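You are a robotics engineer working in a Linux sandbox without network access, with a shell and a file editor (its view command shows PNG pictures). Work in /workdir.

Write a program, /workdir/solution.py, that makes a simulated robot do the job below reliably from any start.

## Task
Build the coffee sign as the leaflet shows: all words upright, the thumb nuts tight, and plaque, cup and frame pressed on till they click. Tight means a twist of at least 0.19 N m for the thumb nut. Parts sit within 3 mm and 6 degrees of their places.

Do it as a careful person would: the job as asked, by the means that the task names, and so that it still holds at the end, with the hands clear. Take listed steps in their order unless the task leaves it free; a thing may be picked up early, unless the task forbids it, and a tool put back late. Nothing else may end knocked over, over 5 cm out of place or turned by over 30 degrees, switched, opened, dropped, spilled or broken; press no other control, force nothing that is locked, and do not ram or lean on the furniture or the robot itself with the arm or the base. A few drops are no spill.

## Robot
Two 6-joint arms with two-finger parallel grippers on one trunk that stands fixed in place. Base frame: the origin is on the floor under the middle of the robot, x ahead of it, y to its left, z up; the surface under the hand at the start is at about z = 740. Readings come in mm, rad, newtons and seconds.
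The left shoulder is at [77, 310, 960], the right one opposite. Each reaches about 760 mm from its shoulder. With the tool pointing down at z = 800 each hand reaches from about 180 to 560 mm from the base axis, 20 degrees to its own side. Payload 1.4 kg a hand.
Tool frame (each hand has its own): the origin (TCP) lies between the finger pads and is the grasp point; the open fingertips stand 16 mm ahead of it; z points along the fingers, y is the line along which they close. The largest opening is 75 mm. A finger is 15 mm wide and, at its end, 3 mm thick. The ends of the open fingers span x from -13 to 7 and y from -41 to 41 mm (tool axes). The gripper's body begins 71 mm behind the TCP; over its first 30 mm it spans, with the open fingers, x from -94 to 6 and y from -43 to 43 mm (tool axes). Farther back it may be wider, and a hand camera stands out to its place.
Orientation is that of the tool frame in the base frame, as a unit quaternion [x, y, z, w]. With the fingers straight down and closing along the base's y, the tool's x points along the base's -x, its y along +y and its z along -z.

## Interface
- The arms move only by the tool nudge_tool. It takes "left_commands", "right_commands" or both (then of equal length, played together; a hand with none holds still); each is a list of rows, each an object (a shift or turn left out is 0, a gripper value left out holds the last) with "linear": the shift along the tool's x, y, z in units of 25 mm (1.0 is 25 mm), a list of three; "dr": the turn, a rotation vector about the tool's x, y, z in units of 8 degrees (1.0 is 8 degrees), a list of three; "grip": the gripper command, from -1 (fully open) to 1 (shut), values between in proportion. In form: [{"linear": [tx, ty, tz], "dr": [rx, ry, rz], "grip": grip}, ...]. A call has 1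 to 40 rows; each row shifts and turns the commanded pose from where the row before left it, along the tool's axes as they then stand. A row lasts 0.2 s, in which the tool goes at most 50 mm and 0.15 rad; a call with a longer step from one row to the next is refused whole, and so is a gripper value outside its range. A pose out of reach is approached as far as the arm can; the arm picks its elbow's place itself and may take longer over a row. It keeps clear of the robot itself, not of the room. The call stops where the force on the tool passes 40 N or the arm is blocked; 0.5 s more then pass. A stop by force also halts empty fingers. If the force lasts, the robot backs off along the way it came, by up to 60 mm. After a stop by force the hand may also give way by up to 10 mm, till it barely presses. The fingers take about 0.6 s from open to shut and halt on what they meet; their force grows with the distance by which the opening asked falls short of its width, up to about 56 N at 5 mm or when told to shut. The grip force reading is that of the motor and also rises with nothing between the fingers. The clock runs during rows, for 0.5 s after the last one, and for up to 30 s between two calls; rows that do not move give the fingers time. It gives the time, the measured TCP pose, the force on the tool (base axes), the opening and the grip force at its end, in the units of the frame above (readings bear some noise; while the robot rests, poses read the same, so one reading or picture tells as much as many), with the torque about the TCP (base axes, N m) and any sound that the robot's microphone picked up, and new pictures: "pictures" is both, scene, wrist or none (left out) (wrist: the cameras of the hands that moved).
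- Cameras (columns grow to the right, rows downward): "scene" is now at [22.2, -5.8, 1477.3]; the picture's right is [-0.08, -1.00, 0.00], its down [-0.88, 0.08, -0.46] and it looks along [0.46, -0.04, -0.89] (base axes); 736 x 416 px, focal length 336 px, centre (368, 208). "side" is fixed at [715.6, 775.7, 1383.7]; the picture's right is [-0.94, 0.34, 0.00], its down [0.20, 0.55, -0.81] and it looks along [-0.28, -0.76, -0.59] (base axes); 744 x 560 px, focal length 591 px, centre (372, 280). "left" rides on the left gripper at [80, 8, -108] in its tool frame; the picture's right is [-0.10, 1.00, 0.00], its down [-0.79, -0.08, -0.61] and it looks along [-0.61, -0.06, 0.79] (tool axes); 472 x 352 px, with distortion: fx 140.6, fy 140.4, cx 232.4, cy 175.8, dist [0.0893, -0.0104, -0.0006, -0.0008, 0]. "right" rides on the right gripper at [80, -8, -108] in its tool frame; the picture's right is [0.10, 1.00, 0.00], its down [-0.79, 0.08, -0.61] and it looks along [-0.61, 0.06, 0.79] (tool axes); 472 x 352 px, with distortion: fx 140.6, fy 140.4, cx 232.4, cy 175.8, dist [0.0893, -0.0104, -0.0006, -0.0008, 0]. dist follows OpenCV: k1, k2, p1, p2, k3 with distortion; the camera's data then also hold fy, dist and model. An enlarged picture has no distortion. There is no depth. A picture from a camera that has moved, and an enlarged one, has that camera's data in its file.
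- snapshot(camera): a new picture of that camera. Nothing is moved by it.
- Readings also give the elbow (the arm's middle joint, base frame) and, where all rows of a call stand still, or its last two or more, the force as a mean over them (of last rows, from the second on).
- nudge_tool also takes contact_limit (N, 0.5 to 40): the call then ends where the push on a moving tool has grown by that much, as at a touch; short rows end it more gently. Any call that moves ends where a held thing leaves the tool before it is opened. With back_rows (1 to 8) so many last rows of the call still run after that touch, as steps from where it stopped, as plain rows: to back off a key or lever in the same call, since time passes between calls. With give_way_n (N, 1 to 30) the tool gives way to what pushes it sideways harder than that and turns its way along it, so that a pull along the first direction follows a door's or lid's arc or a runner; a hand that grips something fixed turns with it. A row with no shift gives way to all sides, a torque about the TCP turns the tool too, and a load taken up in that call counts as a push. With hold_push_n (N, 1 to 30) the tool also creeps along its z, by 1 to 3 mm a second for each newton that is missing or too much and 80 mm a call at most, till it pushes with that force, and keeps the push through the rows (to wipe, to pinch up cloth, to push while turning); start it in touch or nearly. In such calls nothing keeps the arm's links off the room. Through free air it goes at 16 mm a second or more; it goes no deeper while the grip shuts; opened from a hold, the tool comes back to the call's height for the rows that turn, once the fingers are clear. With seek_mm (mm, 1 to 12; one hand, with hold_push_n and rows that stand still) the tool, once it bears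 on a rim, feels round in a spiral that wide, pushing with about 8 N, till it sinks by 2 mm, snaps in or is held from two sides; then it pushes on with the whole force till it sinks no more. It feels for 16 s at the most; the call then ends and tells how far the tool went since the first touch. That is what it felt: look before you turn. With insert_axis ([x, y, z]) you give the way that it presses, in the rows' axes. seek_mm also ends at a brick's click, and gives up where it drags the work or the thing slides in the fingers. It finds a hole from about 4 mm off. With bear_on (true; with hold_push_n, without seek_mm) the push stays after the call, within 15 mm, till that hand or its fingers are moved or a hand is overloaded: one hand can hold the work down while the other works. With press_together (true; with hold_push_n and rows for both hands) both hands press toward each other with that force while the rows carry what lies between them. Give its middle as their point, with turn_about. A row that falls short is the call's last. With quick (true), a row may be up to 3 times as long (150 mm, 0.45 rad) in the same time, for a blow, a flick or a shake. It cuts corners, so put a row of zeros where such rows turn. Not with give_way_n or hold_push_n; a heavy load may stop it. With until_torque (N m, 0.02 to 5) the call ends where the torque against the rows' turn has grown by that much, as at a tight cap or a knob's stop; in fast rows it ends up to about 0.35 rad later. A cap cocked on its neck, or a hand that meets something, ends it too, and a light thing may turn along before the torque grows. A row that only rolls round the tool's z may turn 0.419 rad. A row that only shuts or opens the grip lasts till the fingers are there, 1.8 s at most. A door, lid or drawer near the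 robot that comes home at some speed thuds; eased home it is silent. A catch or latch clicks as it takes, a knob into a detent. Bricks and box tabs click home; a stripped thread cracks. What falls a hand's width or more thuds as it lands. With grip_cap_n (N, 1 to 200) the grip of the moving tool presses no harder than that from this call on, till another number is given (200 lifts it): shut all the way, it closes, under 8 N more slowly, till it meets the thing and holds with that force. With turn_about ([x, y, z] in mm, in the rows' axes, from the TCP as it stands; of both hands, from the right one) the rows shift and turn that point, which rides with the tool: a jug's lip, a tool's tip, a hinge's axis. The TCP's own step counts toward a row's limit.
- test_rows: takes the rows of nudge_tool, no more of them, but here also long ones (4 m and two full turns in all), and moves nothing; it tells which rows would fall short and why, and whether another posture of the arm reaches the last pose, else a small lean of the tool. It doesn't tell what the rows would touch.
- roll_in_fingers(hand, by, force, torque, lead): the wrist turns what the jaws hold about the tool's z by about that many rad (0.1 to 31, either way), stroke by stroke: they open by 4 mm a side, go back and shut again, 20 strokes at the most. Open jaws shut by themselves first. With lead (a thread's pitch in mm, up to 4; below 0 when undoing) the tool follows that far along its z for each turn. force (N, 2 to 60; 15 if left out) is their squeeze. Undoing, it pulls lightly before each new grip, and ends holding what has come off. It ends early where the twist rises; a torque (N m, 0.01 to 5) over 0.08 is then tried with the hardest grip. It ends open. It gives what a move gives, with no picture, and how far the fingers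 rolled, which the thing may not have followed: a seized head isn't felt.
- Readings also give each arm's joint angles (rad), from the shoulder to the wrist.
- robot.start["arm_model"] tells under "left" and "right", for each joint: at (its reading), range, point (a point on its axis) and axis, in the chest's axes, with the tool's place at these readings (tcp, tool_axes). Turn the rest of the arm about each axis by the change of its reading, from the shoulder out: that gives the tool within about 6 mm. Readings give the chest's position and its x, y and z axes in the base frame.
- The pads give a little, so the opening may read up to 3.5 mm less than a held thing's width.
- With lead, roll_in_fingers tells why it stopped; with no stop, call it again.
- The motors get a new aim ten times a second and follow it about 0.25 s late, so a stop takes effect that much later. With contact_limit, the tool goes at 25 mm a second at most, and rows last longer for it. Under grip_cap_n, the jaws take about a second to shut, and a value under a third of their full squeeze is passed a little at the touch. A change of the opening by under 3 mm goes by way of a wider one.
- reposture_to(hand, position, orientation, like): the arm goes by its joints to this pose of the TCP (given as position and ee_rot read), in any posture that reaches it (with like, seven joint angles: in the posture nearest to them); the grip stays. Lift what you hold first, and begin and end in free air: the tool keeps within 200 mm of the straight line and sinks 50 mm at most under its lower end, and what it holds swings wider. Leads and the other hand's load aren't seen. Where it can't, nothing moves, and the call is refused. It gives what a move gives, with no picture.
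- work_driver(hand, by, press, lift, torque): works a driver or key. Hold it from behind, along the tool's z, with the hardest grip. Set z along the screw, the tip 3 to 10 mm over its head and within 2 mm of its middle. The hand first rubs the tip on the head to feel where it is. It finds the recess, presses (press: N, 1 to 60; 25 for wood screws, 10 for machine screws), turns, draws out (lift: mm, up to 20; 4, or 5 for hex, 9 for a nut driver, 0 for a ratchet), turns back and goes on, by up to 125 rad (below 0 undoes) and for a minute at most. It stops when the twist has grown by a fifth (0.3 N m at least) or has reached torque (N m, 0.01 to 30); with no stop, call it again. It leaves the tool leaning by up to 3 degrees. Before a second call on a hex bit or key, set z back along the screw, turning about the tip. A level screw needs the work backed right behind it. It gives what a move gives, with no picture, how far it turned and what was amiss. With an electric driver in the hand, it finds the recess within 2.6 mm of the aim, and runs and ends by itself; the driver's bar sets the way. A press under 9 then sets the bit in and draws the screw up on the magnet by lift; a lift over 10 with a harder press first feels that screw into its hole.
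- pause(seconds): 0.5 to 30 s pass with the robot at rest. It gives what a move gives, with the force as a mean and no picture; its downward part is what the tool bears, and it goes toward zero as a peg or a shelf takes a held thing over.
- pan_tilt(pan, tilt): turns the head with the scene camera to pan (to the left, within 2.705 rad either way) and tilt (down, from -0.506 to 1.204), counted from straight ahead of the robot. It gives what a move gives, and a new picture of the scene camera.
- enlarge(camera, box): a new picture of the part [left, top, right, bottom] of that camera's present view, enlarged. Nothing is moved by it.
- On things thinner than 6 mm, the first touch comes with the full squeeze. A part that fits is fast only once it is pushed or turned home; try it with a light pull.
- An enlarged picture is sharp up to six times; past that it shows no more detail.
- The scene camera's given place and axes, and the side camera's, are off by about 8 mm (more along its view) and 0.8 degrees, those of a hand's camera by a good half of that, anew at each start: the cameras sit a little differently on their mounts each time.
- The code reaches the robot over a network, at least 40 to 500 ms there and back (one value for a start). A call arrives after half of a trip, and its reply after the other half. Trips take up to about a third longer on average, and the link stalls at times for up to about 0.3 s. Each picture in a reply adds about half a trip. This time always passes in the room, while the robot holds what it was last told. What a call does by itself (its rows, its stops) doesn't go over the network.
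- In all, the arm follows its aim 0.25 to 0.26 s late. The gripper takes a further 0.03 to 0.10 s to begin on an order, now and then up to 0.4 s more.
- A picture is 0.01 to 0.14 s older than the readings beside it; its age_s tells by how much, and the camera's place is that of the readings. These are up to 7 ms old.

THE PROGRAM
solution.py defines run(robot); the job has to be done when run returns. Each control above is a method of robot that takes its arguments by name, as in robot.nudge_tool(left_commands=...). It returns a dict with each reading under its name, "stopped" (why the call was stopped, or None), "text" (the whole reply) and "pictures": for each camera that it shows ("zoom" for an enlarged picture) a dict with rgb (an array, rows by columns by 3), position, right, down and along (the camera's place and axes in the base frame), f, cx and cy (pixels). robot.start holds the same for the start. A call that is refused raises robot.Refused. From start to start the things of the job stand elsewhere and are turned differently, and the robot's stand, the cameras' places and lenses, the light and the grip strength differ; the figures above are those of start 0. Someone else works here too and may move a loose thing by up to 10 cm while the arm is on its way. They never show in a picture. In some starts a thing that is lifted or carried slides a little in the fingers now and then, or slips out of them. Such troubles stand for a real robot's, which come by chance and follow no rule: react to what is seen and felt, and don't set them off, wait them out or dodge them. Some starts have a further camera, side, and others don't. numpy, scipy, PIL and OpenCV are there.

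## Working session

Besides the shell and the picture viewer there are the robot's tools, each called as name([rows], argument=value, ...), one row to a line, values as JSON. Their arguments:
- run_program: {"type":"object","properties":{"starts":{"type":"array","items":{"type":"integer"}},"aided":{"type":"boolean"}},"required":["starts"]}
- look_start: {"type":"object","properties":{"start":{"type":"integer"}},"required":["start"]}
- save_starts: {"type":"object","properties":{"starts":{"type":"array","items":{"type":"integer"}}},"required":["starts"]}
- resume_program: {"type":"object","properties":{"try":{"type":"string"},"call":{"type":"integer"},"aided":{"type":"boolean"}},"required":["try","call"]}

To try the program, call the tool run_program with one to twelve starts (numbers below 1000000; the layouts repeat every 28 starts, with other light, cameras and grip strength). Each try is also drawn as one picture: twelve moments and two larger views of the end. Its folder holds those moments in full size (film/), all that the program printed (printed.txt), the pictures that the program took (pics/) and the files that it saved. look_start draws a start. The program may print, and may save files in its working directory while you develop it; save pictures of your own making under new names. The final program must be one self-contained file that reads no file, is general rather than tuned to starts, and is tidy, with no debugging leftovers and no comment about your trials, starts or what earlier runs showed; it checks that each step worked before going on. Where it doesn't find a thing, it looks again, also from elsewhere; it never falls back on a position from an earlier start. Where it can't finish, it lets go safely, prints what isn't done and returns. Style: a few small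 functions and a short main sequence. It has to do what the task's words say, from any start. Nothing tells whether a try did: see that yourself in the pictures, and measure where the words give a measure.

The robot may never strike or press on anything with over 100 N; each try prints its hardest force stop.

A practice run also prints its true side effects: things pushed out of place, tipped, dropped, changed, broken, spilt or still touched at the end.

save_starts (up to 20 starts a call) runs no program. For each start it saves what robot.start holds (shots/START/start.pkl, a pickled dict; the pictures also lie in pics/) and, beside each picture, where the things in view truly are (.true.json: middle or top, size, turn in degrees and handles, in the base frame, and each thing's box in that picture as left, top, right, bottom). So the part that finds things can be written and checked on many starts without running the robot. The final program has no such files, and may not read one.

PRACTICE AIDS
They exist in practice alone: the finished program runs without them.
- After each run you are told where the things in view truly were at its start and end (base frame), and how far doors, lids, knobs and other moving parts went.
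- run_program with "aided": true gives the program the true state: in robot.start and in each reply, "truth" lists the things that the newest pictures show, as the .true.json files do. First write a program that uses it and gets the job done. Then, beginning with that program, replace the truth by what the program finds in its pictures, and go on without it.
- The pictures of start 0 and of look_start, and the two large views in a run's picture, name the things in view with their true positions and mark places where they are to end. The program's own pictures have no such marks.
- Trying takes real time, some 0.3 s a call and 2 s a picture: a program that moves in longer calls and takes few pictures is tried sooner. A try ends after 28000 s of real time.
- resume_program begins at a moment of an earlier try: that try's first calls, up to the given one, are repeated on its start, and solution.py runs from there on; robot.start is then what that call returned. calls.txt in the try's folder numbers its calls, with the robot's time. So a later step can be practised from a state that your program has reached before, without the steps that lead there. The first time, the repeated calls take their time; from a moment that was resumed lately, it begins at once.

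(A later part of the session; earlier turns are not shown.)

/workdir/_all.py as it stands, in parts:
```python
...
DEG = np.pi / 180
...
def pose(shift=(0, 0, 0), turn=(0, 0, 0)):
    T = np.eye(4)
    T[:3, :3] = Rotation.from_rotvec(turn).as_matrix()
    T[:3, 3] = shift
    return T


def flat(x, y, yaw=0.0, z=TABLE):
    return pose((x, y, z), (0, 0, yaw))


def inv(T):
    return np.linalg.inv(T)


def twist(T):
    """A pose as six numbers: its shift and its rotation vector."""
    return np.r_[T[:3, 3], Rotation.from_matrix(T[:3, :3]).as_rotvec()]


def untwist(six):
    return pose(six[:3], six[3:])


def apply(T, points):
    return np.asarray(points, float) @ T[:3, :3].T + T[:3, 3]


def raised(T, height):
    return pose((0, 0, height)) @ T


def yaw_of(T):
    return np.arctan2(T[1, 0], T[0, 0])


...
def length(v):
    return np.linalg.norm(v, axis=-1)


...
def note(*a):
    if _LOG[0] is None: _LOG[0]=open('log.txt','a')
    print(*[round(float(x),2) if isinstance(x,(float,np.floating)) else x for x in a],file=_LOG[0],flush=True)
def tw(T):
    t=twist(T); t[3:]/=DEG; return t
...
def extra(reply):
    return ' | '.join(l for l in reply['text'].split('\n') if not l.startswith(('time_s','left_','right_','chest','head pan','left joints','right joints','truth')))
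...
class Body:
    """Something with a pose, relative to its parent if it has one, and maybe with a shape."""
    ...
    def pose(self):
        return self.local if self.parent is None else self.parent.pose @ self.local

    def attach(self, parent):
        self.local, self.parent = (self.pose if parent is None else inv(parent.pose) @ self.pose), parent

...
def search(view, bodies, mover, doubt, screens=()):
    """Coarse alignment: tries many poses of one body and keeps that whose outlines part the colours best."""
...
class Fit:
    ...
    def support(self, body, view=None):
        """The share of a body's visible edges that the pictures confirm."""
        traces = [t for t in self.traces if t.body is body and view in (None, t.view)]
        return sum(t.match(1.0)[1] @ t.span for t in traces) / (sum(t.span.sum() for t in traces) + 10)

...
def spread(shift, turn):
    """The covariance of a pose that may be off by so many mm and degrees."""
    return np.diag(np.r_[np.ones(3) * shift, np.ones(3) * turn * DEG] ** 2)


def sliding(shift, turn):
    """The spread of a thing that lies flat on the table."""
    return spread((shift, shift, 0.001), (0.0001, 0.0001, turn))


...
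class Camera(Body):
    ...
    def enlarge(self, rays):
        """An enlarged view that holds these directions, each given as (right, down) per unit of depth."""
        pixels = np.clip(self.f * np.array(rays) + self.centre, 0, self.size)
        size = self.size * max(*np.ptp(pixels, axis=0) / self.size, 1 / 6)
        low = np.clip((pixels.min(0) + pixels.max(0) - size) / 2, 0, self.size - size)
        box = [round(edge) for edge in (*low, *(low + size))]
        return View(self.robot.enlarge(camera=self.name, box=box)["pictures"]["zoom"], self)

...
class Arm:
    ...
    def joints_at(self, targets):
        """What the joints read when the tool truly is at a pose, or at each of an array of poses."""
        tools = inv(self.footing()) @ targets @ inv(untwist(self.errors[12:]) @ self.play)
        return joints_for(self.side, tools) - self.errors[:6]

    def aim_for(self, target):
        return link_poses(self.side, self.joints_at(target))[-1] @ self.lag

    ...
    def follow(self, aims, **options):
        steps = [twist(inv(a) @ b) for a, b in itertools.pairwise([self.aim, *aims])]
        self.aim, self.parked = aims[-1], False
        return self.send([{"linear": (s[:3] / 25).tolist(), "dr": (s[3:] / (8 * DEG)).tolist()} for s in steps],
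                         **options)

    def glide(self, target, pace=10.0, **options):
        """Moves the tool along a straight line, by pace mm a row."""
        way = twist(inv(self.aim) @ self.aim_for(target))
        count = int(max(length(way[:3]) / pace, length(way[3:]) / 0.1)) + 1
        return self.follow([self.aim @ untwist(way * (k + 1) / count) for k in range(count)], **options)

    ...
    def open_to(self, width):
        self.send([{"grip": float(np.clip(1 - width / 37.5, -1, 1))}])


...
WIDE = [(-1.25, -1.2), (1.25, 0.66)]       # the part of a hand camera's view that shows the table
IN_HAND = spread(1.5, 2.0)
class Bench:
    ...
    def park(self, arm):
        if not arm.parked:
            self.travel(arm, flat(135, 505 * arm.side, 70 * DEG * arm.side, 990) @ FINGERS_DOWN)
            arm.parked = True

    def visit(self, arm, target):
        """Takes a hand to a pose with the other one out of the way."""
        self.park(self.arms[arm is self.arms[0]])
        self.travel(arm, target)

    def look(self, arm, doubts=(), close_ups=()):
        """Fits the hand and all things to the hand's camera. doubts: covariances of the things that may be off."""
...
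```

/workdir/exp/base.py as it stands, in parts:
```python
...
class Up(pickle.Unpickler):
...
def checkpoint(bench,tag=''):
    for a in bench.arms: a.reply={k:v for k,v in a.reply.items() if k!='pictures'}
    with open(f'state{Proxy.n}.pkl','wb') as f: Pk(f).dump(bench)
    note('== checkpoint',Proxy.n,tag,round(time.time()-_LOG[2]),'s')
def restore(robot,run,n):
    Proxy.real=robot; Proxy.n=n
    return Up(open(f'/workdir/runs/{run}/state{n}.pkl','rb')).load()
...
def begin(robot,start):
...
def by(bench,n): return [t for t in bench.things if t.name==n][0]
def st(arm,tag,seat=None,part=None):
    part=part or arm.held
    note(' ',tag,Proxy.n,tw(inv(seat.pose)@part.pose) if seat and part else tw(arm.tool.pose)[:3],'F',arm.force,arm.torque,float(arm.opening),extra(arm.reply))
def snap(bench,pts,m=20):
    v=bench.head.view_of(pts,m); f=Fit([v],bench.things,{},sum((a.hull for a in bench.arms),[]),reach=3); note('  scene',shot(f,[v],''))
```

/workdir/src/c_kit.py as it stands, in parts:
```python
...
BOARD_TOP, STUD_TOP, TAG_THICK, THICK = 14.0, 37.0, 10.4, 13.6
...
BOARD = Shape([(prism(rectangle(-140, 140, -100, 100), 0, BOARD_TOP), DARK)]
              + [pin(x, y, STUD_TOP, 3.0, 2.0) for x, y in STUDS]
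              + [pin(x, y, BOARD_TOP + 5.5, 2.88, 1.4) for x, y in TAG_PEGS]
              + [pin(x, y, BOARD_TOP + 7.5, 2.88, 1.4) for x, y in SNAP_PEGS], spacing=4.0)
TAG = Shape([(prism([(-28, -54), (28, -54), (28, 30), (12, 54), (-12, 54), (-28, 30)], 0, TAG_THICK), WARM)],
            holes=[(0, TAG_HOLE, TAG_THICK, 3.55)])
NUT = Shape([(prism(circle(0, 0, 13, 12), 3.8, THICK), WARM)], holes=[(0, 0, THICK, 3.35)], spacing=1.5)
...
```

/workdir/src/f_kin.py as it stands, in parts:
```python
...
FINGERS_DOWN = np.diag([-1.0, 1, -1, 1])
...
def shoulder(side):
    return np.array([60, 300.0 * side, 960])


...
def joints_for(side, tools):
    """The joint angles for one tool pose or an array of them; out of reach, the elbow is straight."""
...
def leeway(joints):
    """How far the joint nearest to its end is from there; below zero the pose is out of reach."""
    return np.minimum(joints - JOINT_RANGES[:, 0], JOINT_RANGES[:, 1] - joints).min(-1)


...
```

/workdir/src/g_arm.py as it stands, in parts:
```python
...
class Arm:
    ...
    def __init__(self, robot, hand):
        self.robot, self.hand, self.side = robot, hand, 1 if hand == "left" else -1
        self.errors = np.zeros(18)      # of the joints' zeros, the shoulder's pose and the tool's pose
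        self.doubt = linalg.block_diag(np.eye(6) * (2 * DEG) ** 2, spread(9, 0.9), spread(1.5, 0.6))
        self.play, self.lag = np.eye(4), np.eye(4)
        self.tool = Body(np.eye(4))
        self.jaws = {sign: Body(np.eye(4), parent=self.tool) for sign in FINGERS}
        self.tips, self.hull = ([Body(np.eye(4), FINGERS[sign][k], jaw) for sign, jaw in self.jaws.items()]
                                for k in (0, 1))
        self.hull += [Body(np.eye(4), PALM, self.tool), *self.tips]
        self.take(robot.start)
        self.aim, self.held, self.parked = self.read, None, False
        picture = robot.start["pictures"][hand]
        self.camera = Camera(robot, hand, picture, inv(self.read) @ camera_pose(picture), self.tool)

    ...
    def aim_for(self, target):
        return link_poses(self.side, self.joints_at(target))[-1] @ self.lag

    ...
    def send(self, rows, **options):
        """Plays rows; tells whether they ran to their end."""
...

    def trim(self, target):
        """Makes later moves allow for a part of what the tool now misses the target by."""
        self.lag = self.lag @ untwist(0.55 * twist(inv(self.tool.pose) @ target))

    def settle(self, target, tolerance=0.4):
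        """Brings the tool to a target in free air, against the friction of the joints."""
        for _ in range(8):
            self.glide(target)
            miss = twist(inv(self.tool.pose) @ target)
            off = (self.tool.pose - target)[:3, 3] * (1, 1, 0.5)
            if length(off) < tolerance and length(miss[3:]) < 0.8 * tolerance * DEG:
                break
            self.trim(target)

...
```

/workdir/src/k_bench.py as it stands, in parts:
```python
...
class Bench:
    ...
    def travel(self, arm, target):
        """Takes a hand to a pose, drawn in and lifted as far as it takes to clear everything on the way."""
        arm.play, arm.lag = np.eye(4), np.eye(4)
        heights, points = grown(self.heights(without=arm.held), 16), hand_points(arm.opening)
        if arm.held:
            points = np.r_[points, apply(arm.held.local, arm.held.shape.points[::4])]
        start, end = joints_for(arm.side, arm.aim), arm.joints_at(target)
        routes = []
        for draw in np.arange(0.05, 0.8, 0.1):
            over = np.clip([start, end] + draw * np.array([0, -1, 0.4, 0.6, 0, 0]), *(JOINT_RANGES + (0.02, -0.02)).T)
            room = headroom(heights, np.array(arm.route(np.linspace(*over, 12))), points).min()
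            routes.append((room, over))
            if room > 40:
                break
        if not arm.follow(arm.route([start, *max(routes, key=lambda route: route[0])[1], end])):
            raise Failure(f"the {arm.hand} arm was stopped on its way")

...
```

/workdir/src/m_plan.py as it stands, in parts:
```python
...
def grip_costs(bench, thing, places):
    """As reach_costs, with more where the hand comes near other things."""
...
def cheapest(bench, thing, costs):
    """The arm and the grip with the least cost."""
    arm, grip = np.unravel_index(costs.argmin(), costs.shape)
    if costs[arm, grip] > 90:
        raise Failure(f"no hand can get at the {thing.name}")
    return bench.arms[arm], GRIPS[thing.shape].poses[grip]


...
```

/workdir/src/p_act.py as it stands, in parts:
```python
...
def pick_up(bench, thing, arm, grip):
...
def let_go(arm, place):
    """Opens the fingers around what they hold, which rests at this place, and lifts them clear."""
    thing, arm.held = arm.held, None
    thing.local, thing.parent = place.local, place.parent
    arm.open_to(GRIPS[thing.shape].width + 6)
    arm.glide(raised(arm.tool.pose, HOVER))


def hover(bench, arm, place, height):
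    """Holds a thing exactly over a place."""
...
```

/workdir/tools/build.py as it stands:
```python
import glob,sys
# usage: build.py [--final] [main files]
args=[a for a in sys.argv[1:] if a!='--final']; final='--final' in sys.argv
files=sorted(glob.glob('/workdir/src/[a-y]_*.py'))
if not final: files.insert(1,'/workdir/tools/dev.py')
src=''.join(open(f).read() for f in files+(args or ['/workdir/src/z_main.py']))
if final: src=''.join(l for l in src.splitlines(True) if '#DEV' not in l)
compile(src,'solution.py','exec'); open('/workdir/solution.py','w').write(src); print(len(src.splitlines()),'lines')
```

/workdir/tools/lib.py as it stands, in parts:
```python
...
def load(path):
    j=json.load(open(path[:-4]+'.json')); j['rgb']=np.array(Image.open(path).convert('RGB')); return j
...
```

```bash
cd /workdir && grep checkpoint runs/009_start0/log.txt | tail -1; tail -n 12 runs/009_start0/calls.txt; cat > exp/m4.py <<'E'
def run(robot):
    bench=restore(robot,'009_start0',269); arm=bench.arms[0]; nut=by(bench,'nut0')
    old=Up(open(f'/workdir/runs/008_start0/state133.pkl','rb')).load(); grip=inv(old.arms[0].held.local)
    seat=Body(flat(-78,57,0,STUD_TOP),parent=bench.board); hi,lo=60,-30
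    at=lambda y,z:seat.pose@flat(0,0,y*DEG,z)@grip
    z=-8.6; total=1110; note('lag',tw(arm.lag),'play',tw(arm.play))
    for k in range(24):
        arm.lag=np.eye(4); arm.play=np.eye(4)
        arm.glide(at(hi,z)); nut.parent,nut.local=arm.tool,inv(grip)
        if k<3: st(arm,'start',seat); note(joints_for(1,arm.aim),joints_for(1,arm.read))
        arm.open_to(0)
        ok=arm.follow([arm.aim_for(at(y,z-1)) for y in np.linspace(hi,lo,14)[1:]],until_torque=0.25); st(arm,f'turn',seat); total+=90
        arm.open_to(36); nut.attach(bench.board); nut.local=flat(-78,57,yaw_of(nut.local),STUD_TOP+z)
        arm.follow([arm.aim_for(at(y,z)) for y in np.linspace(tw(inv(seat.pose)@arm.tool.pose@inv(grip))[5],hi,(hi-lo)//7+2)])
        if k%3==2 or not ok or z<-11.5:
            bench.look(arm,{nut:spread((.2,.2,1.5),(.5,.5,8)),bench.board:sliding(2,2)},[apply(nut.pose,NUT.corners)]); z=nut.local[2,3]-STUD_TOP
            note('total',total,'nut',tw(inv(seat.pose)@nut.pose),'board',tw(bench.board.pose)); checkpoint(bench)
        if not ok: break
E
python3 tools/build.py exp/base.py exp/m4.py
```

```text
== checkpoint 269  349 s
276 400.0 s nudge_tool
277 401.2 s nudge_tool
278 404.9 s nudge_tool
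279 405.9 s nudge_tool
280 407.0 s nudge_tool
281 408.0 s nudge_tool
282 409.0 s nudge_tool
283 410.0 s nudge_tool
284 410.9 s nudge_tool
285 411.9 s nudge_tool
286 412.9 s nudge_tool
287 414.1 s nudge_tool
943 lines
```

resume_program(try="009_start0", call=269)

```text
start 0: the program ran to its end; ended at 533 s after 75 calls; force stops 0; side effects: cs nut0 is still touched; cs tag2 is still touched; picture: runs/010_start0/film.png
truly, at the start (base frame, mm): sign board middle [504.0, -41.0, 758.0], turned -84.0 degrees; letter tag middle [472.0, 178.0, 745.0], turned 100.0 degrees; letter tag middle [477.0, 365.0, 745.0], turned -151.0 degrees; letter tag middle [508.0, 260.0, 745.0], turned -89.0 degrees; long frame rail middle [471.0, -235.0, 747.0], turned 2.0 degrees; short frame rail middle [437.0, -382.0, 747.0], turned -93.0 degrees; long frame rail middle [476.0, -451.0, 747.0], turned -177.0 degrees; short frame rail middle [589.0, -343.0, 747.0], turned -90.0 degrees; word plaque middle [314.0, 98.0, 747.0], turned 99.0 degrees; cup ornament middle [301.0, -159.0, 747.0], turned -76.0 degrees; thumb nut middle [373.0, 140.0, 747.0], turned -177.0 degrees; thumb nut middle [394.0, 359.0, 747.0], turned 174.0 degrees; thumb nut middle [714.0, 333.0, 747.0], turned -5.0 degrees
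truly, at the end (base frame, mm): sign board middle [519.0, -40.0, 758.0], turned -90.0 degrees; letter tag middle [472.0, 178.0, 745.0], turned 100.0 degrees; letter tag middle [477.0, 365.0, 745.0], turned -151.0 degrees; letter tag middle [539.0, 38.0, 759.0], turned -90.0 degrees; long frame rail middle [471.0, -235.0, 747.0], turned 2.0 degrees; short frame rail middle [437.0, -382.0, 747.0], turned -93.0 degrees; long frame rail middle [476.0, -451.0, 747.0], turned -177.0 degrees; short frame rail middle [589.0, -343.0, 747.0], turned -90.0 degrees; word plaque middle [314.0, 98.0, 747.0], turned 99.0 degrees; cup ornament middle [301.0, -159.0, 747.0], turned -76.0 degrees; thumb nut middle [577.0, 38.0, 772.0], turned -109.0 degrees; thumb nut middle [394.0, 359.0, 747.0], turned 174.0 degrees; thumb nut middle [714.0, 333.0, 747.0], turned -5.0 degrees; leaflet middle [793.0, 50.0, 873.0], turned -84.0 degrees; partition wall middle [381.0, -543.0, 783.0], turned -90.0 degrees; end wall middle [436.0, -543.0, 787.0], turned -90.0 degrees
```

```bash
cd /workdir; cat runs/010*/log.txt | grep -v ' look' | cut -c1-200
```

```text
lag [ 2.28  2.18 -2.05  0.1  -0.06  0.04] play [ 0.2   0.29 -0.83 -0.11 -0.03 -0.04]
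  start 270 [ 2.58  4.35 -7.78  0.2  -0.66 60.05] F [-5.6  3.7 -0.4] [-0.04 -0.02  0.02] 36.0 
[-0.5   1.22 -0.91 -0.59  0.24  0.91] [-0.5   1.24 -0.95 -0.58  0.24  0.91]
  turn 272 [  1.9    3.44  -8.91   0.19  -0.14 -29.45] F [-6.4  3.6  1.7] [-0.01  0.    0.06] 24.9 
  start 275 [ 2.06  5.08 -7.99  0.19 -0.61 59.81] F [-2.1  0.3  0.2] [-0.04  0.03 -0.05] 35.9 
[-0.5   1.22 -0.91 -0.59  0.24  0.91] [-0.5   1.24 -0.96 -0.58  0.23  0.9 ]
  turn 277 [  3.07   5.02  -8.67   0.33  -0.45 -29.51] F [-8.7  2.7 -0.1] [-0.12 -0.36  0.06] 23.7 
  start 280 [  0.82   3.05 -11.13  -0.18   0.1   59.65] F [ 6.9 -3.4 -1.2] [ 0.04  0.03 -0.03] 35.7 
[-0.5   1.22 -0.91 -0.59  0.24  0.91] [-0.5   1.25 -0.97 -0.56  0.23  0.9 ]
  turn 282 [  0.17   3.01 -11.96  -0.1    0.09 -29.32] F [-7.6  3.2  0. ] [-0.1  -0.02  0.04] 24.7 
total 1380 nut [  0.03   0.19  -8.92  -1.15   0.04 -38.18] board [505.46 -38.71 740.    -0.    -0.   -85.52]
== checkpoint 286  268 s
  turn 289 [  1.67   5.53  -8.51   0.36  -0.16 -29.18] F [-6.2  3.2 -0.3] [0.01 0.31 0.07] 23.6 
  turn 294 [  2.6    5.07  -7.84   0.34  -0.46 -28.84] F [-6.6  3.7  0.1] [-0.06  0.46  0.07] 24.8 
  turn 299 [ -0.48   4.63 -11.12  -0.07   0.3  -29.42] F [-7.7  4.   0. ] [-0.09 -0.12  0.05] 24.0 
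total 1650 nut [  0.12   0.49  -9.97  -1.92  -0.14 -37.15] board [506.55 -39.27 740.    -0.    -0.   -86.45]
== checkpoint 303  314 s
  turn 306 [  3.26   7.13  -9.18   0.65  -0.57 -28.97] F [ 8.7 -3.3  2. ] [-0.12  0.56  0.06] 24.9 
  turn 311 [  0.9    7.32 -10.83   0.85  -0.13 -29.17] F [-6.   4.4 -1.7] [-0.16  0.07  0.07] 24.3 
  turn 316 [ -0.25   7.96 -10.7    0.81   0.12 -29.  ] F [-4.   3.3 -0.6] [-0.27  0.31  0.07] 24.9 
total 1920 nut [ -0.28  -0.04 -11.09   0.33  -0.41 -20.3 ] board [507.18 -40.19 740.    -0.    -0.   -86.02]
== checkpoint 320  354 s
  turn 323 [ -1.18   8.76 -10.44   1.27   0.5  -28.84] F [-5.2  3.7  0.8] [-0.12  0.3   0.06] 24.0 
  turn 328 [ -2.11  10.81 -11.03   1.45   0.82 -29.11] F [-7.6  6.1 -0.3] [-0.19 -0.21  0.1 ] 24.2 
  turn 333 [ -2.65  10.94 -10.64   1.33   0.76 -28.29] F [-4.7  5.   0.1] [-0.1   0.36  0.18] 23.8 
total 2190 nut [ -0.2   -0.04 -11.17  -0.06  -0.09 -24.6 ] board [506.55 -39.67 740.    -0.    -0.   -86.98]
== checkpoint 337  394 s
STOP stopped in row 3 (left hand): the torque grew by the amount asked; the commanded pose is now the measured one
  turn 340 [  3.57   6.47 -13.39   0.04  -1.03  45.91] F [-5.9  3.3  3.2] [ 0.01 -0.1  -0.14] 23.8 stopped in row 3 (left hand): the torque grew by the amount asked; the commanded pose is now the meas
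total 2280 nut [ -0.08  -0.06 -12.9   -0.14  -0.11  49.25] board [508.52 -39.93 740.    -0.    -0.   -86.82]
== checkpoint 344  409 s
```

```bash
cd /workdir && python3 - <<'E'
s=open('src/g_arm.py').read()
s=s.replace("self.play, self.lag = np.eye(4), np.eye(4)","self.play = np.eye(4)")
s=s.replace("[-1] @ self.lag","[-1]")
a=s.index("    def trim(self"); b=s.index("    def settle")
s=s[:a]+'''    def trim(self, share):
        """Makes later moves allow for a share of what the tool now misses its aim by."""
        self.aim = self.aim @ untwist(share * twist(inv(self.aim) @ self.read))

'''+s[b:]
s=s.replace("self.trim(target)","self.trim(0.55 if length(off) < 2.5 else 0.8)")
open('src/g_arm.py','w').write(s)
s=open('src/k_bench.py').read()
s=s.replace("        arm.play, arm.lag = np.eye(4), np.eye(4)\n","        arm.play, arm.aim = np.eye(4), arm.read\n")
open('src/k_bench.py','w').write(s)
E
cat > exp/m4.py <<'E'
def run(robot):
    bench=restore(robot,'010_start0',337); arm=bench.arms[0]; nut=by(bench,'nut0')
    old=Up(open(f'/workdir/runs/008_start0/state133.pkl','rb')).load(); grip=inv(old.arms[0].held.local)
    seat=Body(flat(-78,57,0,STUD_TOP),parent=bench.board); hi,lo=60,-30
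    at=lambda y,z:seat.pose@flat(0,0,y*DEG,z)@grip
    z=-11; arm.trim(1)
    def back():
        arm.open_to(42); arm.trim(1); nut.attach(bench.board); nut.local=flat(-78,57,yaw_of(nut.local),STUD_TOP-12)
        arm.follow([arm.aim_for(at(y,z)) for y in np.linspace(tw(inv(seat.pose)@arm.tool.pose@inv(grip))[5],hi,(hi-lo)//7+2)])
        bench.look(arm,{nut:spread((.2,.2,1.5),(.5,.5,8)),bench.board:sliding(3,5)}); 
        bench.look(arm,{nut:spread((.2,.2,1.5),(.5,.5,8)),bench.board:sliding(3,5)},[apply(nut.pose,NUT.corners)])
        note('nut',tw(inv(seat.pose)@nut.pose),'board',tw(bench.board.pose)); checkpoint(bench)
    def stroke(limit,n=99):
        arm.settle(at(hi,z),.7); arm.open_to(0); nut.parent,nut.local=arm.tool,inv(grip); out=[]; c=0
        for y in range(hi,lo-1,-2):
            arm.follow([arm.aim_for(at(y,z))]); out.append(f"{y}:{tw(inv(seat.pose)@nut.pose)[5]:.1f}/{arm.torque[2]:.2f}{extra(arm.reply)}")
            c+=arm.torque[2]>.2
            if arm.torque[2]>limit or c>=n: break
        note(' '.join(out)); return c
    for k in range(5):
        c=stroke(.6,4); back()
        if c: break
    R=bench.arms[1]; R.open_to(0)
    T=bench.board.pose@flat(105,-75,150*DEG,BOARD_TOP)@pose(turn=(0,-25*DEG,0))@FINGERS_DOWN@pose((-6.5,0,-16))
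    bench.travel(R,raised(T,40)); R.settle(raised(T,3),1); R.send([{}]*8,hold_push_n=15,bear_on=True); st(R,'bear')
    checkpoint(bench)
    stroke(1.5); back(); st(R,'bear')
E
python3 tools/build.py exp/base.py exp/m4.py
```

```text
952 lines
```

resume_program(try="010_start0", call=337)

```text
start 0: the program ran to its end; ended at 894 s after 352 calls; force stops 0; side effects: cs board is still touched; picture: runs/011_start0/film.png
truly, at the start (base frame, mm): sign board middle [504.0, -41.0, 758.0], turned -84.0 degrees; letter tag middle [472.0, 178.0, 745.0], turned 100.0 degrees; letter tag middle [477.0, 365.0, 745.0], turned -151.0 degrees; letter tag middle [508.0, 260.0, 745.0], turned -89.0 degrees; long frame rail middle [471.0, -235.0, 747.0], turned 2.0 degrees; short frame rail middle [437.0, -382.0, 747.0], turned -93.0 degrees; long frame rail middle [476.0, -451.0, 747.0], turned -177.0 degrees; short frame rail middle [589.0, -343.0, 747.0], turned -90.0 degrees; word plaque middle [314.0, 98.0, 747.0], turned 99.0 degrees; cup ornament middle [301.0, -159.0, 747.0], turned -76.0 degrees; thumb nut middle [373.0, 140.0, 747.0], turned -177.0 degrees; thumb nut middle [394.0, 359.0, 747.0], turned 174.0 degrees; thumb nut middle [714.0, 333.0, 747.0], turned -5.0 degrees
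truly, at the end (base frame, mm): sign board middle [534.0, -25.0, 758.0], turned -92.0 degrees; letter tag middle [472.0, 178.0, 745.0], turned 100.0 degrees; letter tag middle [477.0, 365.0, 745.0], turned -151.0 degrees; letter tag middle [555.0, 52.0, 759.0], turned -92.0 degrees; long frame rail middle [471.0, -235.0, 747.0], turned 2.0 degrees; short frame rail middle [437.0, -382.0, 747.0], turned -93.0 degrees; long frame rail middle [476.0, -451.0, 747.0], turned -177.0 degrees; short frame rail middle [589.0, -343.0, 747.0], turned -90.0 degrees; word plaque middle [314.0, 98.0, 747.0], turned 99.0 degrees; cup ornament middle [301.0, -159.0, 747.0], turned -76.0 degrees; thumb nut middle [593.0, 52.0, 772.0], turned -99.0 degrees; thumb nut middle [394.0, 359.0, 747.0], turned 174.0 degrees; thumb nut middle [714.0, 333.0, 747.0], turned -5.0 degrees; leaflet middle [793.0, 50.0, 873.0], turned -84.0 degrees; end wall middle [436.0, -543.0, 787.0], turned -90.0 degrees; partition wall middle [381.0, -543.0, 783.0], turned -90.0 degrees
```

```bash
cd /workdir; cat runs/011*/log.txt | cut -c1-1200
```

```text
60:59.6/0.00 58:58.0/0.01 56:56.0/0.04 54:54.1/0.02 52:52.1/0.02 50:50.1/0.02 48:48.2/0.06 46:45.9/0.00 44:44.0/0.07 42:42.2/0.04 40:40.1/0.03 38:38.3/0.01 36:36.2/0.01 34:34.0/0.03 32:32.4/0.07 30:30.2/0.03 28:28.1/0.01 26:26.0/0.04 24:24.3/0.04 22:22.3/0.05 20:20.2/0.06 18:18.2/0.04 16:16.4/0.02 14:14.3/0.04 12:12.5/0.06 10:10.2/0.06 8:8.5/0.05 6:6.3/0.05 4:4.4/0.03 2:2.3/0.00 0:0.3/0.05 -2:-1.3/0.03 -4:-3.3/0.07 -6:-5.4/0.02 -8:-7.5/0.06 -10:-9.3/0.03 -12:-11.5/0.04 -14:-13.4/0.00 -16:-15.5/0.08 -18:-17.3/0.03 -20:-19.6/0.04 -22:-21.4/0.07 -24:-23.4/0.02 -26:-25.6/0.04 -28:-27.4/0.06 -30:-29.6/0.03
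 look left #1 [ 0.27  0.33 -0.54 -0.12 -0.06  0.04] tag2:0.10 board0:0.09 nut0:0.30
 look left #2 [ 0.01  0.13  0.34 -0.04 -0.08  0.03] tag2:0.12 board0:0.08 nut0:0.17
nut [ -0.09  -0.05 -12.51  -0.23  -0.03 -30.35] board [508.35 -40.59 740.    -0.    -0.   -83.92]
== checkpoint 397  255 s
60:60.0/-0.02 58:58.4/0.05 56:56.2/0.04 54:54.5/0.03 52:52.4/0.08 50:50.5/0.06 48:48.1/0.02 46:46.4/0.03 44:44.7/0.03 42:42.5/0.02 40:40.6/0.04 38:38.6/0.05 36:36.4/0.02 34:34.3/0.07 32:32.3/0.01 30:30.5/0.04 28:28.5/0.02 26:26.4/-0.01 24:24.5/0.04 22:22.5/0.06 20:20.3/0.06 18:18.2/0.03 16:16.6/0.03 14:14.8/0.04 12:12.5/0.01 10:10.4/0.01 8:8.4/0.06 6:6.4/-0.03 4:4.3/0.06 2:2.6/0.04 0:0.4/0.07 -2:-1.3/0.03 -4:-3.4/0.07 -6:-5.4/0.07 -8:-7.9/0.02 -10:-9.5/0.04 -12:-11.5/0.02 -14:-13.5/0.01 -16:-15.5/0.01 -18:-17.6/0.02 -20:-19.5/-0.01 -22:-21.4/0.03 -24:-23.4/0.04 -26:-25.7/0.02 -28:-27.7/0.06 -30:-29.5/0.01
 look left #3 [ 0.15  0.31  0.76 -0.17  0.01  0.05] tag2:0.07 board0:0.08 nut0:0.31
 look left #4 [-0.2   0.47  0.82 -0.02 -0.03  0.03] tag2:0.09 board0:0.09 nut0:0.14
nut [  0.09  -0.05 -12.58  -0.02   0.32 -28.78] board [512.92 -42.57 740.    -0.    -0.   -80.74]
== checkpoint 454  305 s
60:60.1/0.02 58:58.4/0.04 56:56.7/0.06 54:54.4/0.03 52:52.6/0.00 50:50.3/0.06 48:48.6/0.05 46:46.5/0.05 44:44.3/0.00 42:42.3/0.06 40:40.5/0.04 38:38.3/0.07 36:36.7/0.00 34:34.5/0.05 32:32.5/0.04 30:30.6/0.05 28:28.5/0.05 26:26.6/0.08 24:24.5/0.06 22:22.5/0.01 20:20.5/0.03 18:18.8/0.06 16:16.3/0.05 14:14.4/0.04 12:12.4/0.02 10:10.5/0.05 8:8.2/0.01 6:6.4/0.04 4:4.4/0.07 2:2.5/0.01 0:0.6/0.03 -2:-1.4/0.07 -4:-3.5/0.03 -6:-5.6/0.04 -8:-7.6/0.03 -10:-9.4/0.03 -12:-11.5/0.05 -14:-13.6/-0.01 -16:-15.3/0.03 -18:-17.4/0.04 -20:-19.6/0.02 -22:-21.4/0.06 -24:-23.4/0.02 -26:-25.3/0.05 -28:-27.4/0.05 -30:-29.5/0.07
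 look left #5 [ 2.33  2.34 -0.3  -0.3   0.35 -0.29] tag2:0.04 board0:0.09 nut0:0.37
 look left #6 [-1.05 -0.33  0.45 -0.08  0.07  0.16] tag2:0.05 board0:0.10 nut0:0.19
nut [  0.12   0.08 -11.61  -0.02   0.5  -29.93] board [506.06 -38.85 740.    -0.    -0.   -80.39]
== checkpoint 513  343 s
60:59.8/-0.01 58:58.8/0.02 56:56.6/0.05 54:54.5/0.04 52:52.6/0.04 50:50.7/0.03 48:48.6/0.06 46:46.5/0.02 44:44.4/0.01 42:42.5/0.03 40:40.5/0.01 38:38.6/0.07 36:36.7/0.07 34:34.7/0.05 32:32.4/0.05 30:30.5/-0.02 28:28.5/0.06 26:26.6/0.03 24:24.5/0.03 22:22.5/0.07 20:20.7/-0.02 18:18.6/0.06 16:16.5/0.03 14:14.5/0.03 12:12.6/0.05 10:10.5/0.08 8:8.8/0.02 6:6.8/0.01 4:4.5/0.04 2:2.8/0.00 0:0.8/0.04 -2:-1.3/0.01 -4:-3.4/0.00 -6:-5.5/0.04 -8:-7.2/0.02 -10:-9.5/0.04 -12:-11.4/-0.01 -14:-13.4/0.05 -16:-15.4/0.03 -18:-17.6/0.00 -20:-19.5/0.01 -22:-21.5/0.02 -24:-23.4/0.03 -26:-25.4/0.00 -28:-27.3/0.06 -30:-29.5/0.07
 look left #7 [-0.34 -1.78  1.91 -0.   -0.11  0.17] tag2:0.05 board0:0.16 nut0:0.28
 look left #8 [-0.02  0.41  0.7  -0.01 -0.2   0.08] tag2:0.06 board0:0.25 nut0:0.22
nut [  0.12   0.09 -11.75  -1.22   0.08 -32.48] board [512.53 -38.07 740.    -0.    -0.   -77.61]
== checkpoint 571  384 s
60:60.1/-0.01 58:58.6/0.01 56:56.5/0.04 54:54.5/0.04 52:52.4/0.03 50:50.5/0.03 48:48.8/0.06 46:46.7/0.02 44:44.5/0.01 42:42.5/0.07 40:40.6/0.07 38:38.5/0.03 36:36.7/0.05 34:34.5/0.02 32:32.4/0.03 30:30.6/0.05 28:28.5/0.01 26:26.5/0.05 24:24.7/0.04 22:22.6/0.05 20:20.4/0.04 18:18.5/0.03 16:16.5/0.01 14:14.5/0.02 12:12.7/0.04 10:10.5/0.03 8:8.3/0.07 6:6.5/0.03 4:4.6/0.00 2:2.6/0.00 0:0.5/0.06 -2:-1.5/0.07 -4:-3.5/0.01 -6:-5.5/0.02 -8:-7.4/0.02 -10:-9.3/0.01 -12:-11.4/-0.01 -14:-13.4/0.04 -16:-15.5/0.07 -18:-17.6/0.07 -20:-19.5/0.06 -22:-21.4/0.08 -24:-23.6/0.06 -26:-25.5/0.08 -28:-27.1/0.04 -30:-29.6/0.02
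 look left #9 [ 0.02 -0.55  0.37 -0.21 -0.06  0.05] tag2:0.11 board0:0.22 nut0:0.33
 look left #10 [-0.   -0.21 -0.08 -0.07  0.09 -0.01] tag2:0.16 board0:0.19 nut0:0.20
nut [ -0.17   0.04  -9.59   1.03   0.06 -31.95] board [508.82 -32.99 740.    -0.    -0.   -79.88]
== checkpoint 629  426 s
  bear 635 [ 452.78 -148.47  770.98] F [-2.8 -4.  16.6] [-0.07  0.08  0.01] 0.0 
== checkpoint 635  436 s
60:60.0/0.03 58:58.3/0.05 56:56.3/0.04 54:54.3/0.03 52:52.4/0.04 50:50.3/0.02 48:48.3/0.05 46:46.6/0.01 44:44.1/0.02 42:42.0/0.01 40:40.2/0.05 38:38.3/0.04 36:36.4/-0.01 34:34.1/0.10 32:32.1/0.06 30:30.1/0.04 28:28.1/0.08 26:26.4/0.01 24:24.3/0.06 22:22.5/0.02 20:20.0/0.05 18:18.5/0.01 16:16.3/0.00 14:14.3/0.00 12:12.2/0.08 10:10.0/0.00 8:8.5/0.06 6:6.3/0.03 4:4.2/0.05 2:2.5/0.05 0:0.2/0.04 -2:-1.7/0.03 -4:-3.7/0.01 -6:-5.6/0.08 -8:-7.9/0.05 -10:-9.7/0.03 -12:-11.6/0.00 -14:-13.7/0.00 -16:-15.7/0.03 -18:-18.0/0.07 -20:-19.7/0.02 -22:-21.7/0.00 -24:-23.8/0.04 -26:-25.5/0.05 -28:-27.7/0.02 -30:-30.0/0.02
 look left #11 [-0.59 -0.63  0.02  0.   -0.03  0.1 ] tag2:0.09 board0:0.26 nut0:0.40
 look left #12 [-0.13 -0.22 -0.63  0.1   0.07 -0.09] tag2:0.12 board0:0.20 nut0:0.24
nut [  0.14   0.01 -10.6   -0.02   0.42 -35.55] board [510.12 -29.29 740.    -0.    -0.   -81.71]
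== checkpoint 689  512 s
  bear 689 [ 452.78 -148.47  770.98] F [-2.8 -4.  16.6] [-0.07  0.08  0.01] 0.0 
```

```bash
cd /workdir && cat > exp/m5.py <<'E'
def place(bench,part,seat,top,final=None):
    arm,grip=cheapest(bench,part,grip_costs(bench,part,part.pose)+3*(grip_costs(bench,part,seat.pose)))
    pick_up(bench,part,arm,grip)
    bench.visit(arm,raised(seat.pose,50-seat.local[2,3])@inv(part.local))
    hover(bench,arm,seat,top+3); checkpoint(bench,'hover '+part.name)
    return arm
def expA(bench):
    tag=by(bench,'tag0'); seat=Body(flat(-78,19,0,BOARD_TOP),parent=bench.board)
    tag=min([t for t in bench.things if t.shape is TAG],key=lambda t:(grip_costs(bench,t,t.pose)+3*grip_costs(bench,t,seat.pose)).min())
    arm=place(bench,tag,seat,23); arm.glide(raised(seat.pose,-4)@inv(tag.local),pace=1); st(arm,'down',seat)
    let_go(arm,seat); bench.look(arm,{tag:spread(1,1)}); note(tw(inv(seat.pose)@tag.pose)); tag.local=seat.local
    seat=Body(flat(-78,57,0,STUD_TOP),parent=bench.board)
    nut=min([t for t in bench.things if t.shape is NUT],key=lambda t:grip_costs(bench,t,t.pose)[0].min())
    arm=place(bench,nut,seat,0); arm.glide(raised(seat.pose,-9)@inv(nut.local),pace=1); st(arm,-9,seat)
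    yaws=np.arange(-180,180,10); ok=leeway(arm.joints_at(np.array([seat.pose@flat(0,0,y*DEG,-8)@inv(nut.local) for y in yaws])))>.08
    hi=yaws[18+np.argmin(ok[18:])-1]//30*30; lo=-(-yaws[18-np.argmin(ok[18::-1])+1]//30*30); note(hi,lo)
    grip=inv(nut.local); at=lambda y,z:seat.pose@flat(0,0,y*DEG,z)@grip
    S=dict(z=-6); y0=0; total=0
    def back():
        arm.open_to(42); arm.trim(1); nut.attach(bench.board); nut.local=flat(-78,57,yaw_of(nut.local),STUD_TOP+S['z'])
        arm.follow([arm.aim_for(at(y,S['z']+1)) for y in np.linspace(tw(inv(seat.pose)@arm.tool.pose@inv(grip))[5],hi,(hi-lo)//8+2)])
        f=bench.look(arm,{nut:spread((.2,.2,1.5),(.5,.5,8)),bench.board:sliding(3,5)})
        if f.support(bench.board)<.7:
            v=arm.camera.enlarge(WIDE); search(v,bench.things,bench.board,sliding(12,8),arm.hull); f=bench.look(arm,{nut:spread((.2,.2,1.5),(.5,.5,8)),bench.board:sliding(3,5)})
            assert f.support(bench.board)>.6
        S['z']=nut.local[2,3]-STUD_TOP
        note('total',total,'nut',tw(inv(seat.pose)@nut.pose),'board',tw(bench.board.pose)[[0,1,5]]); checkpoint(bench)
        arm.play=np.eye(4); arm.settle(at(hi,S['z']+1),.8); arm.open_to(0); nut.parent,nut.local=arm.tool,inv(grip)
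    def stroke(limit,n=99):
        out=[]; c=0
        for y in range(hi,hi-70,-2):
            arm.follow([arm.aim_for(at(y,S['z']+1))]); out.append(f"{y}:{tw(inv(seat.pose)@nut.pose)[5]:.1f}/{arm.torque[2]:.2f}{extra(arm.reply)}")
            c+=arm.torque[2]>.15
            if arm.torque[2]>limit or c>=n: break
        note(' '.join(out)); return c
    for k in range(24):
        arm.play=np.eye(4)
        ok=arm.follow([arm.aim_for(at(y,S['z']-(2 if k==0 else 0))) for y in np.linspace(y0,lo,(y0-lo)//(8 if S['z']>-11.3 else 3)+2)[1:]],until_torque=0.15); st(arm,f'turn',seat); total+=y0-lo; y0=hi
        back()
        if not ok and S['z']<-12: break
    stroke(.5,8); back()
    R=bench.arms[1]; R.open_to(0)
    T=bench.board.pose@flat(105,-75,150*DEG,BOARD_TOP)@pose(turn=(0,-25*DEG,0))@FINGERS_DOWN@pose((-6.5,0,-16))
    bench.travel(R,raised(T,40)); R.settle(raised(T,3),1); R.send([{}]*8,hold_push_n=20,bear_on=True); st(R,'bear')
    checkpoint(bench)
    stroke(1.6); back(); st(R,'bear')
def expB(bench):
    for name,x,y,yaws in (('plaque0',-32,-62,(0,180)),('cup0',78,-60,(0,180)),('long0',0,-92.7,(0,180)),('long1',0,92.7,(0,180)),('short0',132.7,0,(90,-90))):
        part=by(bench,name); seats=[Body(flat(x,y,a*DEG,BOARD_TOP),parent=bench.board) for a in yaws]
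        seat=min(seats,key=lambda s:(grip_costs(bench,part,part.pose)+3*grip_costs(bench,part,s.pose)).min()+(s is seats[1])*20*(name[0] in 'pc'))
        arm=place(bench,part,seat,14 if name[0]=='s' else 7.5)
        for h in (6,3,0,-3,-6,-9,-12,-15,-18,-22,-26,-30):
            ok=arm.glide(raised(seat.pose,h)@inv(part.local),pace=1); st(arm,h,seat)
            if not ok or arm.force[2]>32: break
        bench.look(arm,{part:IN_HAND}); st(arm,'seen',seat)
        arm.glide(raised(seat.pose,-2)@inv(part.local),pace=3); st(arm,0,seat)
        let_go(arm,seat); bench.look(arm,{part:spread(2,2),bench.board:sliding(2,2)}); note('rest',tw(inv(seat.pose)@part.pose)); checkpoint(bench)
    bench.park(arm); snap(bench,apply(bench.board.pose,BOARD.corners))
def expC(bench):
    for name,arm,at,push,way in (('tag1',bench.arms[0],(0,0,TAG_THICK),6,(-30,0,0)),('board0',bench.arms[1],(0,0,BOARD_TOP),8,(-20,0,0)),('board0',bench.arms[1],(0,0,BOARD_TOP),16,(-20,0,0))):
        part=by(bench,name); arm.open_to(0); p=apply(part.pose,at); d=p-shoulder(arm.side)
        T=flat(*p[:2],np.arctan2(d[1],d[0]),p[2])@pose(turn=(0,-30*DEG,0))@FINGERS_DOWN@pose((-6.5,0,-16))
        bench.visit(arm,raised(T,40)); bench.look(arm); note(name,tw(part.pose)); arm.settle(raised(T,3),1); arm.glide(raised(T,-push),pace=2); st(arm,'pressed')
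        for k in (.5,1): arm.glide(pose(np.multiply(way,k))@raised(T,-push),pace=2); st(arm,'drag')
        arm.glide(pose(way)@raised(T,40),pace=4); st(arm,'up')
        v=arm.camera.enlarge(WIDE); search(v,bench.things,part,sliding(15,8),arm.hull); bench.look(arm,{part:sliding(3,3)}); note(name,tw(part.pose))
    p=apply(part.pose,(0,57,26)); d=p-shoulder(arm.side); arm.open_to(25)
    T=flat(*p[:2],np.arctan2(d[1],d[0]),p[2])@pose(turn=(0,-30*DEG,0))@FINGERS_DOWN@pose((0,0,-9))
    bench.visit(arm,raised(T,30)); arm.settle(T,.7); arm.open_to(0); st(arm,'stud')
    for k in (1,2,3): arm.glide(pose((-10*k,0,0))@T,pace=2); st(arm,'drag')
    arm.open_to(25); arm.glide(pose((-30,0,30))@T)
    part.local=pose((-25,0,0))@part.local
    v=arm.camera.enlarge(WIDE); search(v,bench.things,part,sliding(10,8),arm.hull); bench.look(arm,{part:sliding(3,3)}); note(name,tw(part.pose))
def run(robot):
    s=int(os.getcwd().split('start')[-1]); {8:expA,26:expB,28:expC}[s](begin(robot,s))
E
python3 tools/build.py exp/base.py exp/m5.py
```

```text
1000 lines
```

run_program(starts=[8,26,28], aided=true)

```text
start 8: the program ran to its end; ended at 430 s after 401 calls; force stops 0; side effects: cs board is still touched; cs nut0 is still touched; picture: runs/012_start8/film.png
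truly, at the start (base frame, mm): sign board middle [444.0, 61.0, 758.0], turned -96.0 degrees; letter tag middle [540.0, 259.0, 745.0], turned -90.0 degrees; letter tag middle [320.0, 468.0, 745.0], turned -95.0 degrees; letter tag middle [596.0, 396.0, 745.0], turned -74.0 degrees; long frame rail middle [458.0, -124.0, 747.0], turned 175.0 degrees; short frame rail middle [480.0, -231.0, 747.0], turned -95.0 degrees; long frame rail middle [496.0, -186.0, 747.0], turned 3.0 degrees; short frame rail middle [550.0, -293.0, 747.0], turned 99.0 degrees; word plaque middle [274.0, 108.0, 747.0], turned -68.0 degrees; cup ornament middle [347.0, -326.0, 747.0], turned 63.0 degrees; thumb nut middle [296.0, 278.0, 747.0], turned 26.0 degrees; thumb nut middle [360.0, 340.0, 747.0], turned -103.0 degrees; thumb nut middle [506.0, 346.0, 747.0], turned 74.0 degrees; partition wall middle [331.0, -443.0, 783.0], turned -90.0 degrees; end wall middle [386.0, -443.0, 787.0], turned -90.0 degrees; leaflet middle [727.0, 116.0, 873.0], turned -87.0 degrees
truly, at the end (base frame, mm): sign board middle [446.0, 61.0, 758.0], turned -97.0 degrees; letter tag middle [540.0, 259.0, 745.0], turned -90.0 degrees; letter tag middle [474.0, 137.0, 759.0], turned -97.0 degrees; letter tag middle [596.0, 396.0, 745.0], turned -74.0 degrees; long frame rail middle [458.0, -124.0, 747.0], turned 175.0 degrees; short frame rail middle [480.0, -231.0, 747.0], turned -95.0 degrees; long frame rail middle [496.0, -186.0, 747.0], turned 3.0 degrees; short frame rail middle [550.0, -293.0, 747.0], turned 99.0 degrees; word plaque middle [274.0, 108.0, 747.0], turned -68.0 degrees; cup ornament middle [347.0, -326.0, 747.0], turned 63.0 degrees; thumb nut middle [512.0, 132.0, 776.0], turned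 -176.0 degrees; thumb nut middle [360.0, 340.0, 747.0], turned -103.0 degrees; thumb nut middle [506.0, 346.0, 747.0], turned 74.0 degrees; leaflet middle [727.0, 116.0, 873.0], turned -87.0 degrees; end wall middle [386.0, -443.0, 787.0], turned -90.0 degrees; partition wall middle [331.0, -443.0, 783.0], turned -90.0 degrees

start 26: the program ran to its end; ended at 416 s after 292 calls; force stops 0; side effects: none; picture: runs/012_start26/film.png
truly, at the start (base frame, mm): sign board middle [454.0, -37.0, 758.0], turned -85.0 degrees; letter tag middle [435.0, 164.0, 745.0], turned -96.0 degrees; letter tag middle [345.0, 367.0, 745.0], turned -81.0 degrees; letter tag middle [512.0, 285.0, 745.0], turned -103.0 degrees; long frame rail middle [420.0, -218.0, 747.0], turned -2.0 degrees; short frame rail middle [437.0, -318.0, 747.0], turned -88.0 degrees; long frame rail middle [375.0, -271.0, 747.0], turned -3.0 degrees; short frame rail middle [594.0, -421.0, 747.0], turned 72.0 degrees; word plaque middle [268.0, 72.0, 747.0], turned -107.0 degrees; cup ornament middle [299.0, -117.0, 747.0], turned -126.0 degrees; thumb nut middle [583.0, 361.0, 747.0], turned 86.0 degrees; thumb nut middle [318.0, 221.0, 747.0], turned -26.0 degrees; thumb nut middle [339.0, 300.0, 747.0], turned 85.0 degrees; partition wall middle [331.0, -543.0, 783.0], turned -90.0 degrees; end wall middle [386.0, -543.0, 787.0], turned -90.0 degrees
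truly, at the end (base frame, mm): sign board middle [454.0, -37.0, 758.0], turned -85.0 degrees; letter tag middle [435.0, 164.0, 745.0], turned -96.0 degrees; letter tag middle [345.0, 367.0, 745.0], turned -81.0 degrees; letter tag middle [512.0, 285.0, 745.0], turned -103.0 degrees; long frame rail middle [546.0, -30.0, 761.0], turned -86.0 degrees; short frame rail middle [465.0, -169.0, 761.0], turned -85.0 degrees; long frame rail middle [362.0, -45.0, 761.0], turned 95.0 degrees; short frame rail middle [594.0, -421.0, 747.0], turned 72.0 degrees; word plaque middle [390.0, -10.0, 761.0], turned -86.0 degrees; cup ornament middle [399.0, -123.0, 761.0], turned -85.0 degrees; thumb nut middle [583.0, 361.0, 747.0], turned 86.0 degrees; thumb nut middle [318.0, 221.0, 747.0], turned -26.0 degrees; thumb nut middle [339.0, 300.0, 747.0], turned 85.0 degrees; partition wall middle [331.0, -543.0, 783.0], turned -90.0 degrees; end wall middle [386.0, -543.0, 787.0], turned -90.0 degrees; porch railing middle [331.0, -657.0, 767.0], turned -90.0 degrees

start 28: the program ran to its end; ended at 153 s after 79 calls; force stops 0; side effects: none; picture: runs/012_start28/film.png
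truly, at the start (base frame, mm): sign board middle [504.0, -41.0, 758.0], turned -84.0 degrees; letter tag middle [472.0, 178.0, 745.0], turned 100.0 degrees; letter tag middle [477.0, 365.0, 745.0], turned -151.0 degrees; letter tag middle [508.0, 260.0, 745.0], turned -89.0 degrees; long frame rail middle [471.0, -235.0, 747.0], turned 2.0 degrees; short frame rail middle [437.0, -382.0, 747.0], turned -93.0 degrees; long frame rail middle [476.0, -451.0, 747.0], turned -177.0 degrees; short frame rail middle [589.0, -343.0, 747.0], turned -90.0 degrees; word plaque middle [314.0, 98.0, 747.0], turned 99.0 degrees; cup ornament middle [301.0, -159.0, 747.0], turned -76.0 degrees; thumb nut middle [373.0, 140.0, 747.0], turned -177.0 degrees; thumb nut middle [394.0, 359.0, 747.0], turned 174.0 degrees; thumb nut middle [714.0, 333.0, 747.0], turned -5.0 degrees; partition wall middle [381.0, -543.0, 783.0], turned -90.0 degrees; end wall middle [436.0, -543.0, 787.0], turned -90.0 degrees
truly, at the end (base frame, mm): sign board middle [479.0, -43.0, 758.0], turned -83.0 degrees; letter tag middle [472.0, 178.0, 745.0], turned 100.0 degrees; letter tag middle [467.0, 365.0, 745.0], turned -151.0 degrees; letter tag middle [508.0, 260.0, 745.0], turned -89.0 degrees; long frame rail middle [471.0, -235.0, 747.0], turned 2.0 degrees; short frame rail middle [437.0, -382.0, 747.0], turned -93.0 degrees; long frame rail middle [476.0, -451.0, 747.0], turned -177.0 degrees; short frame rail middle [589.0, -343.0, 747.0], turned -90.0 degrees; word plaque middle [314.0, 98.0, 747.0], turned 99.0 degrees; cup ornament middle [301.0, -159.0, 747.0], turned -76.0 degrees; thumb nut middle [373.0, 140.0, 747.0], turned -177.0 degrees; thumb nut middle [394.0, 359.0, 747.0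], turned 174.0 degrees; thumb nut middle [714.0, 333.0, 747.0], turned -5.0 degrees; leaflet middle [793.0, 50.0, 873.0], turned -84.0 degrees
```

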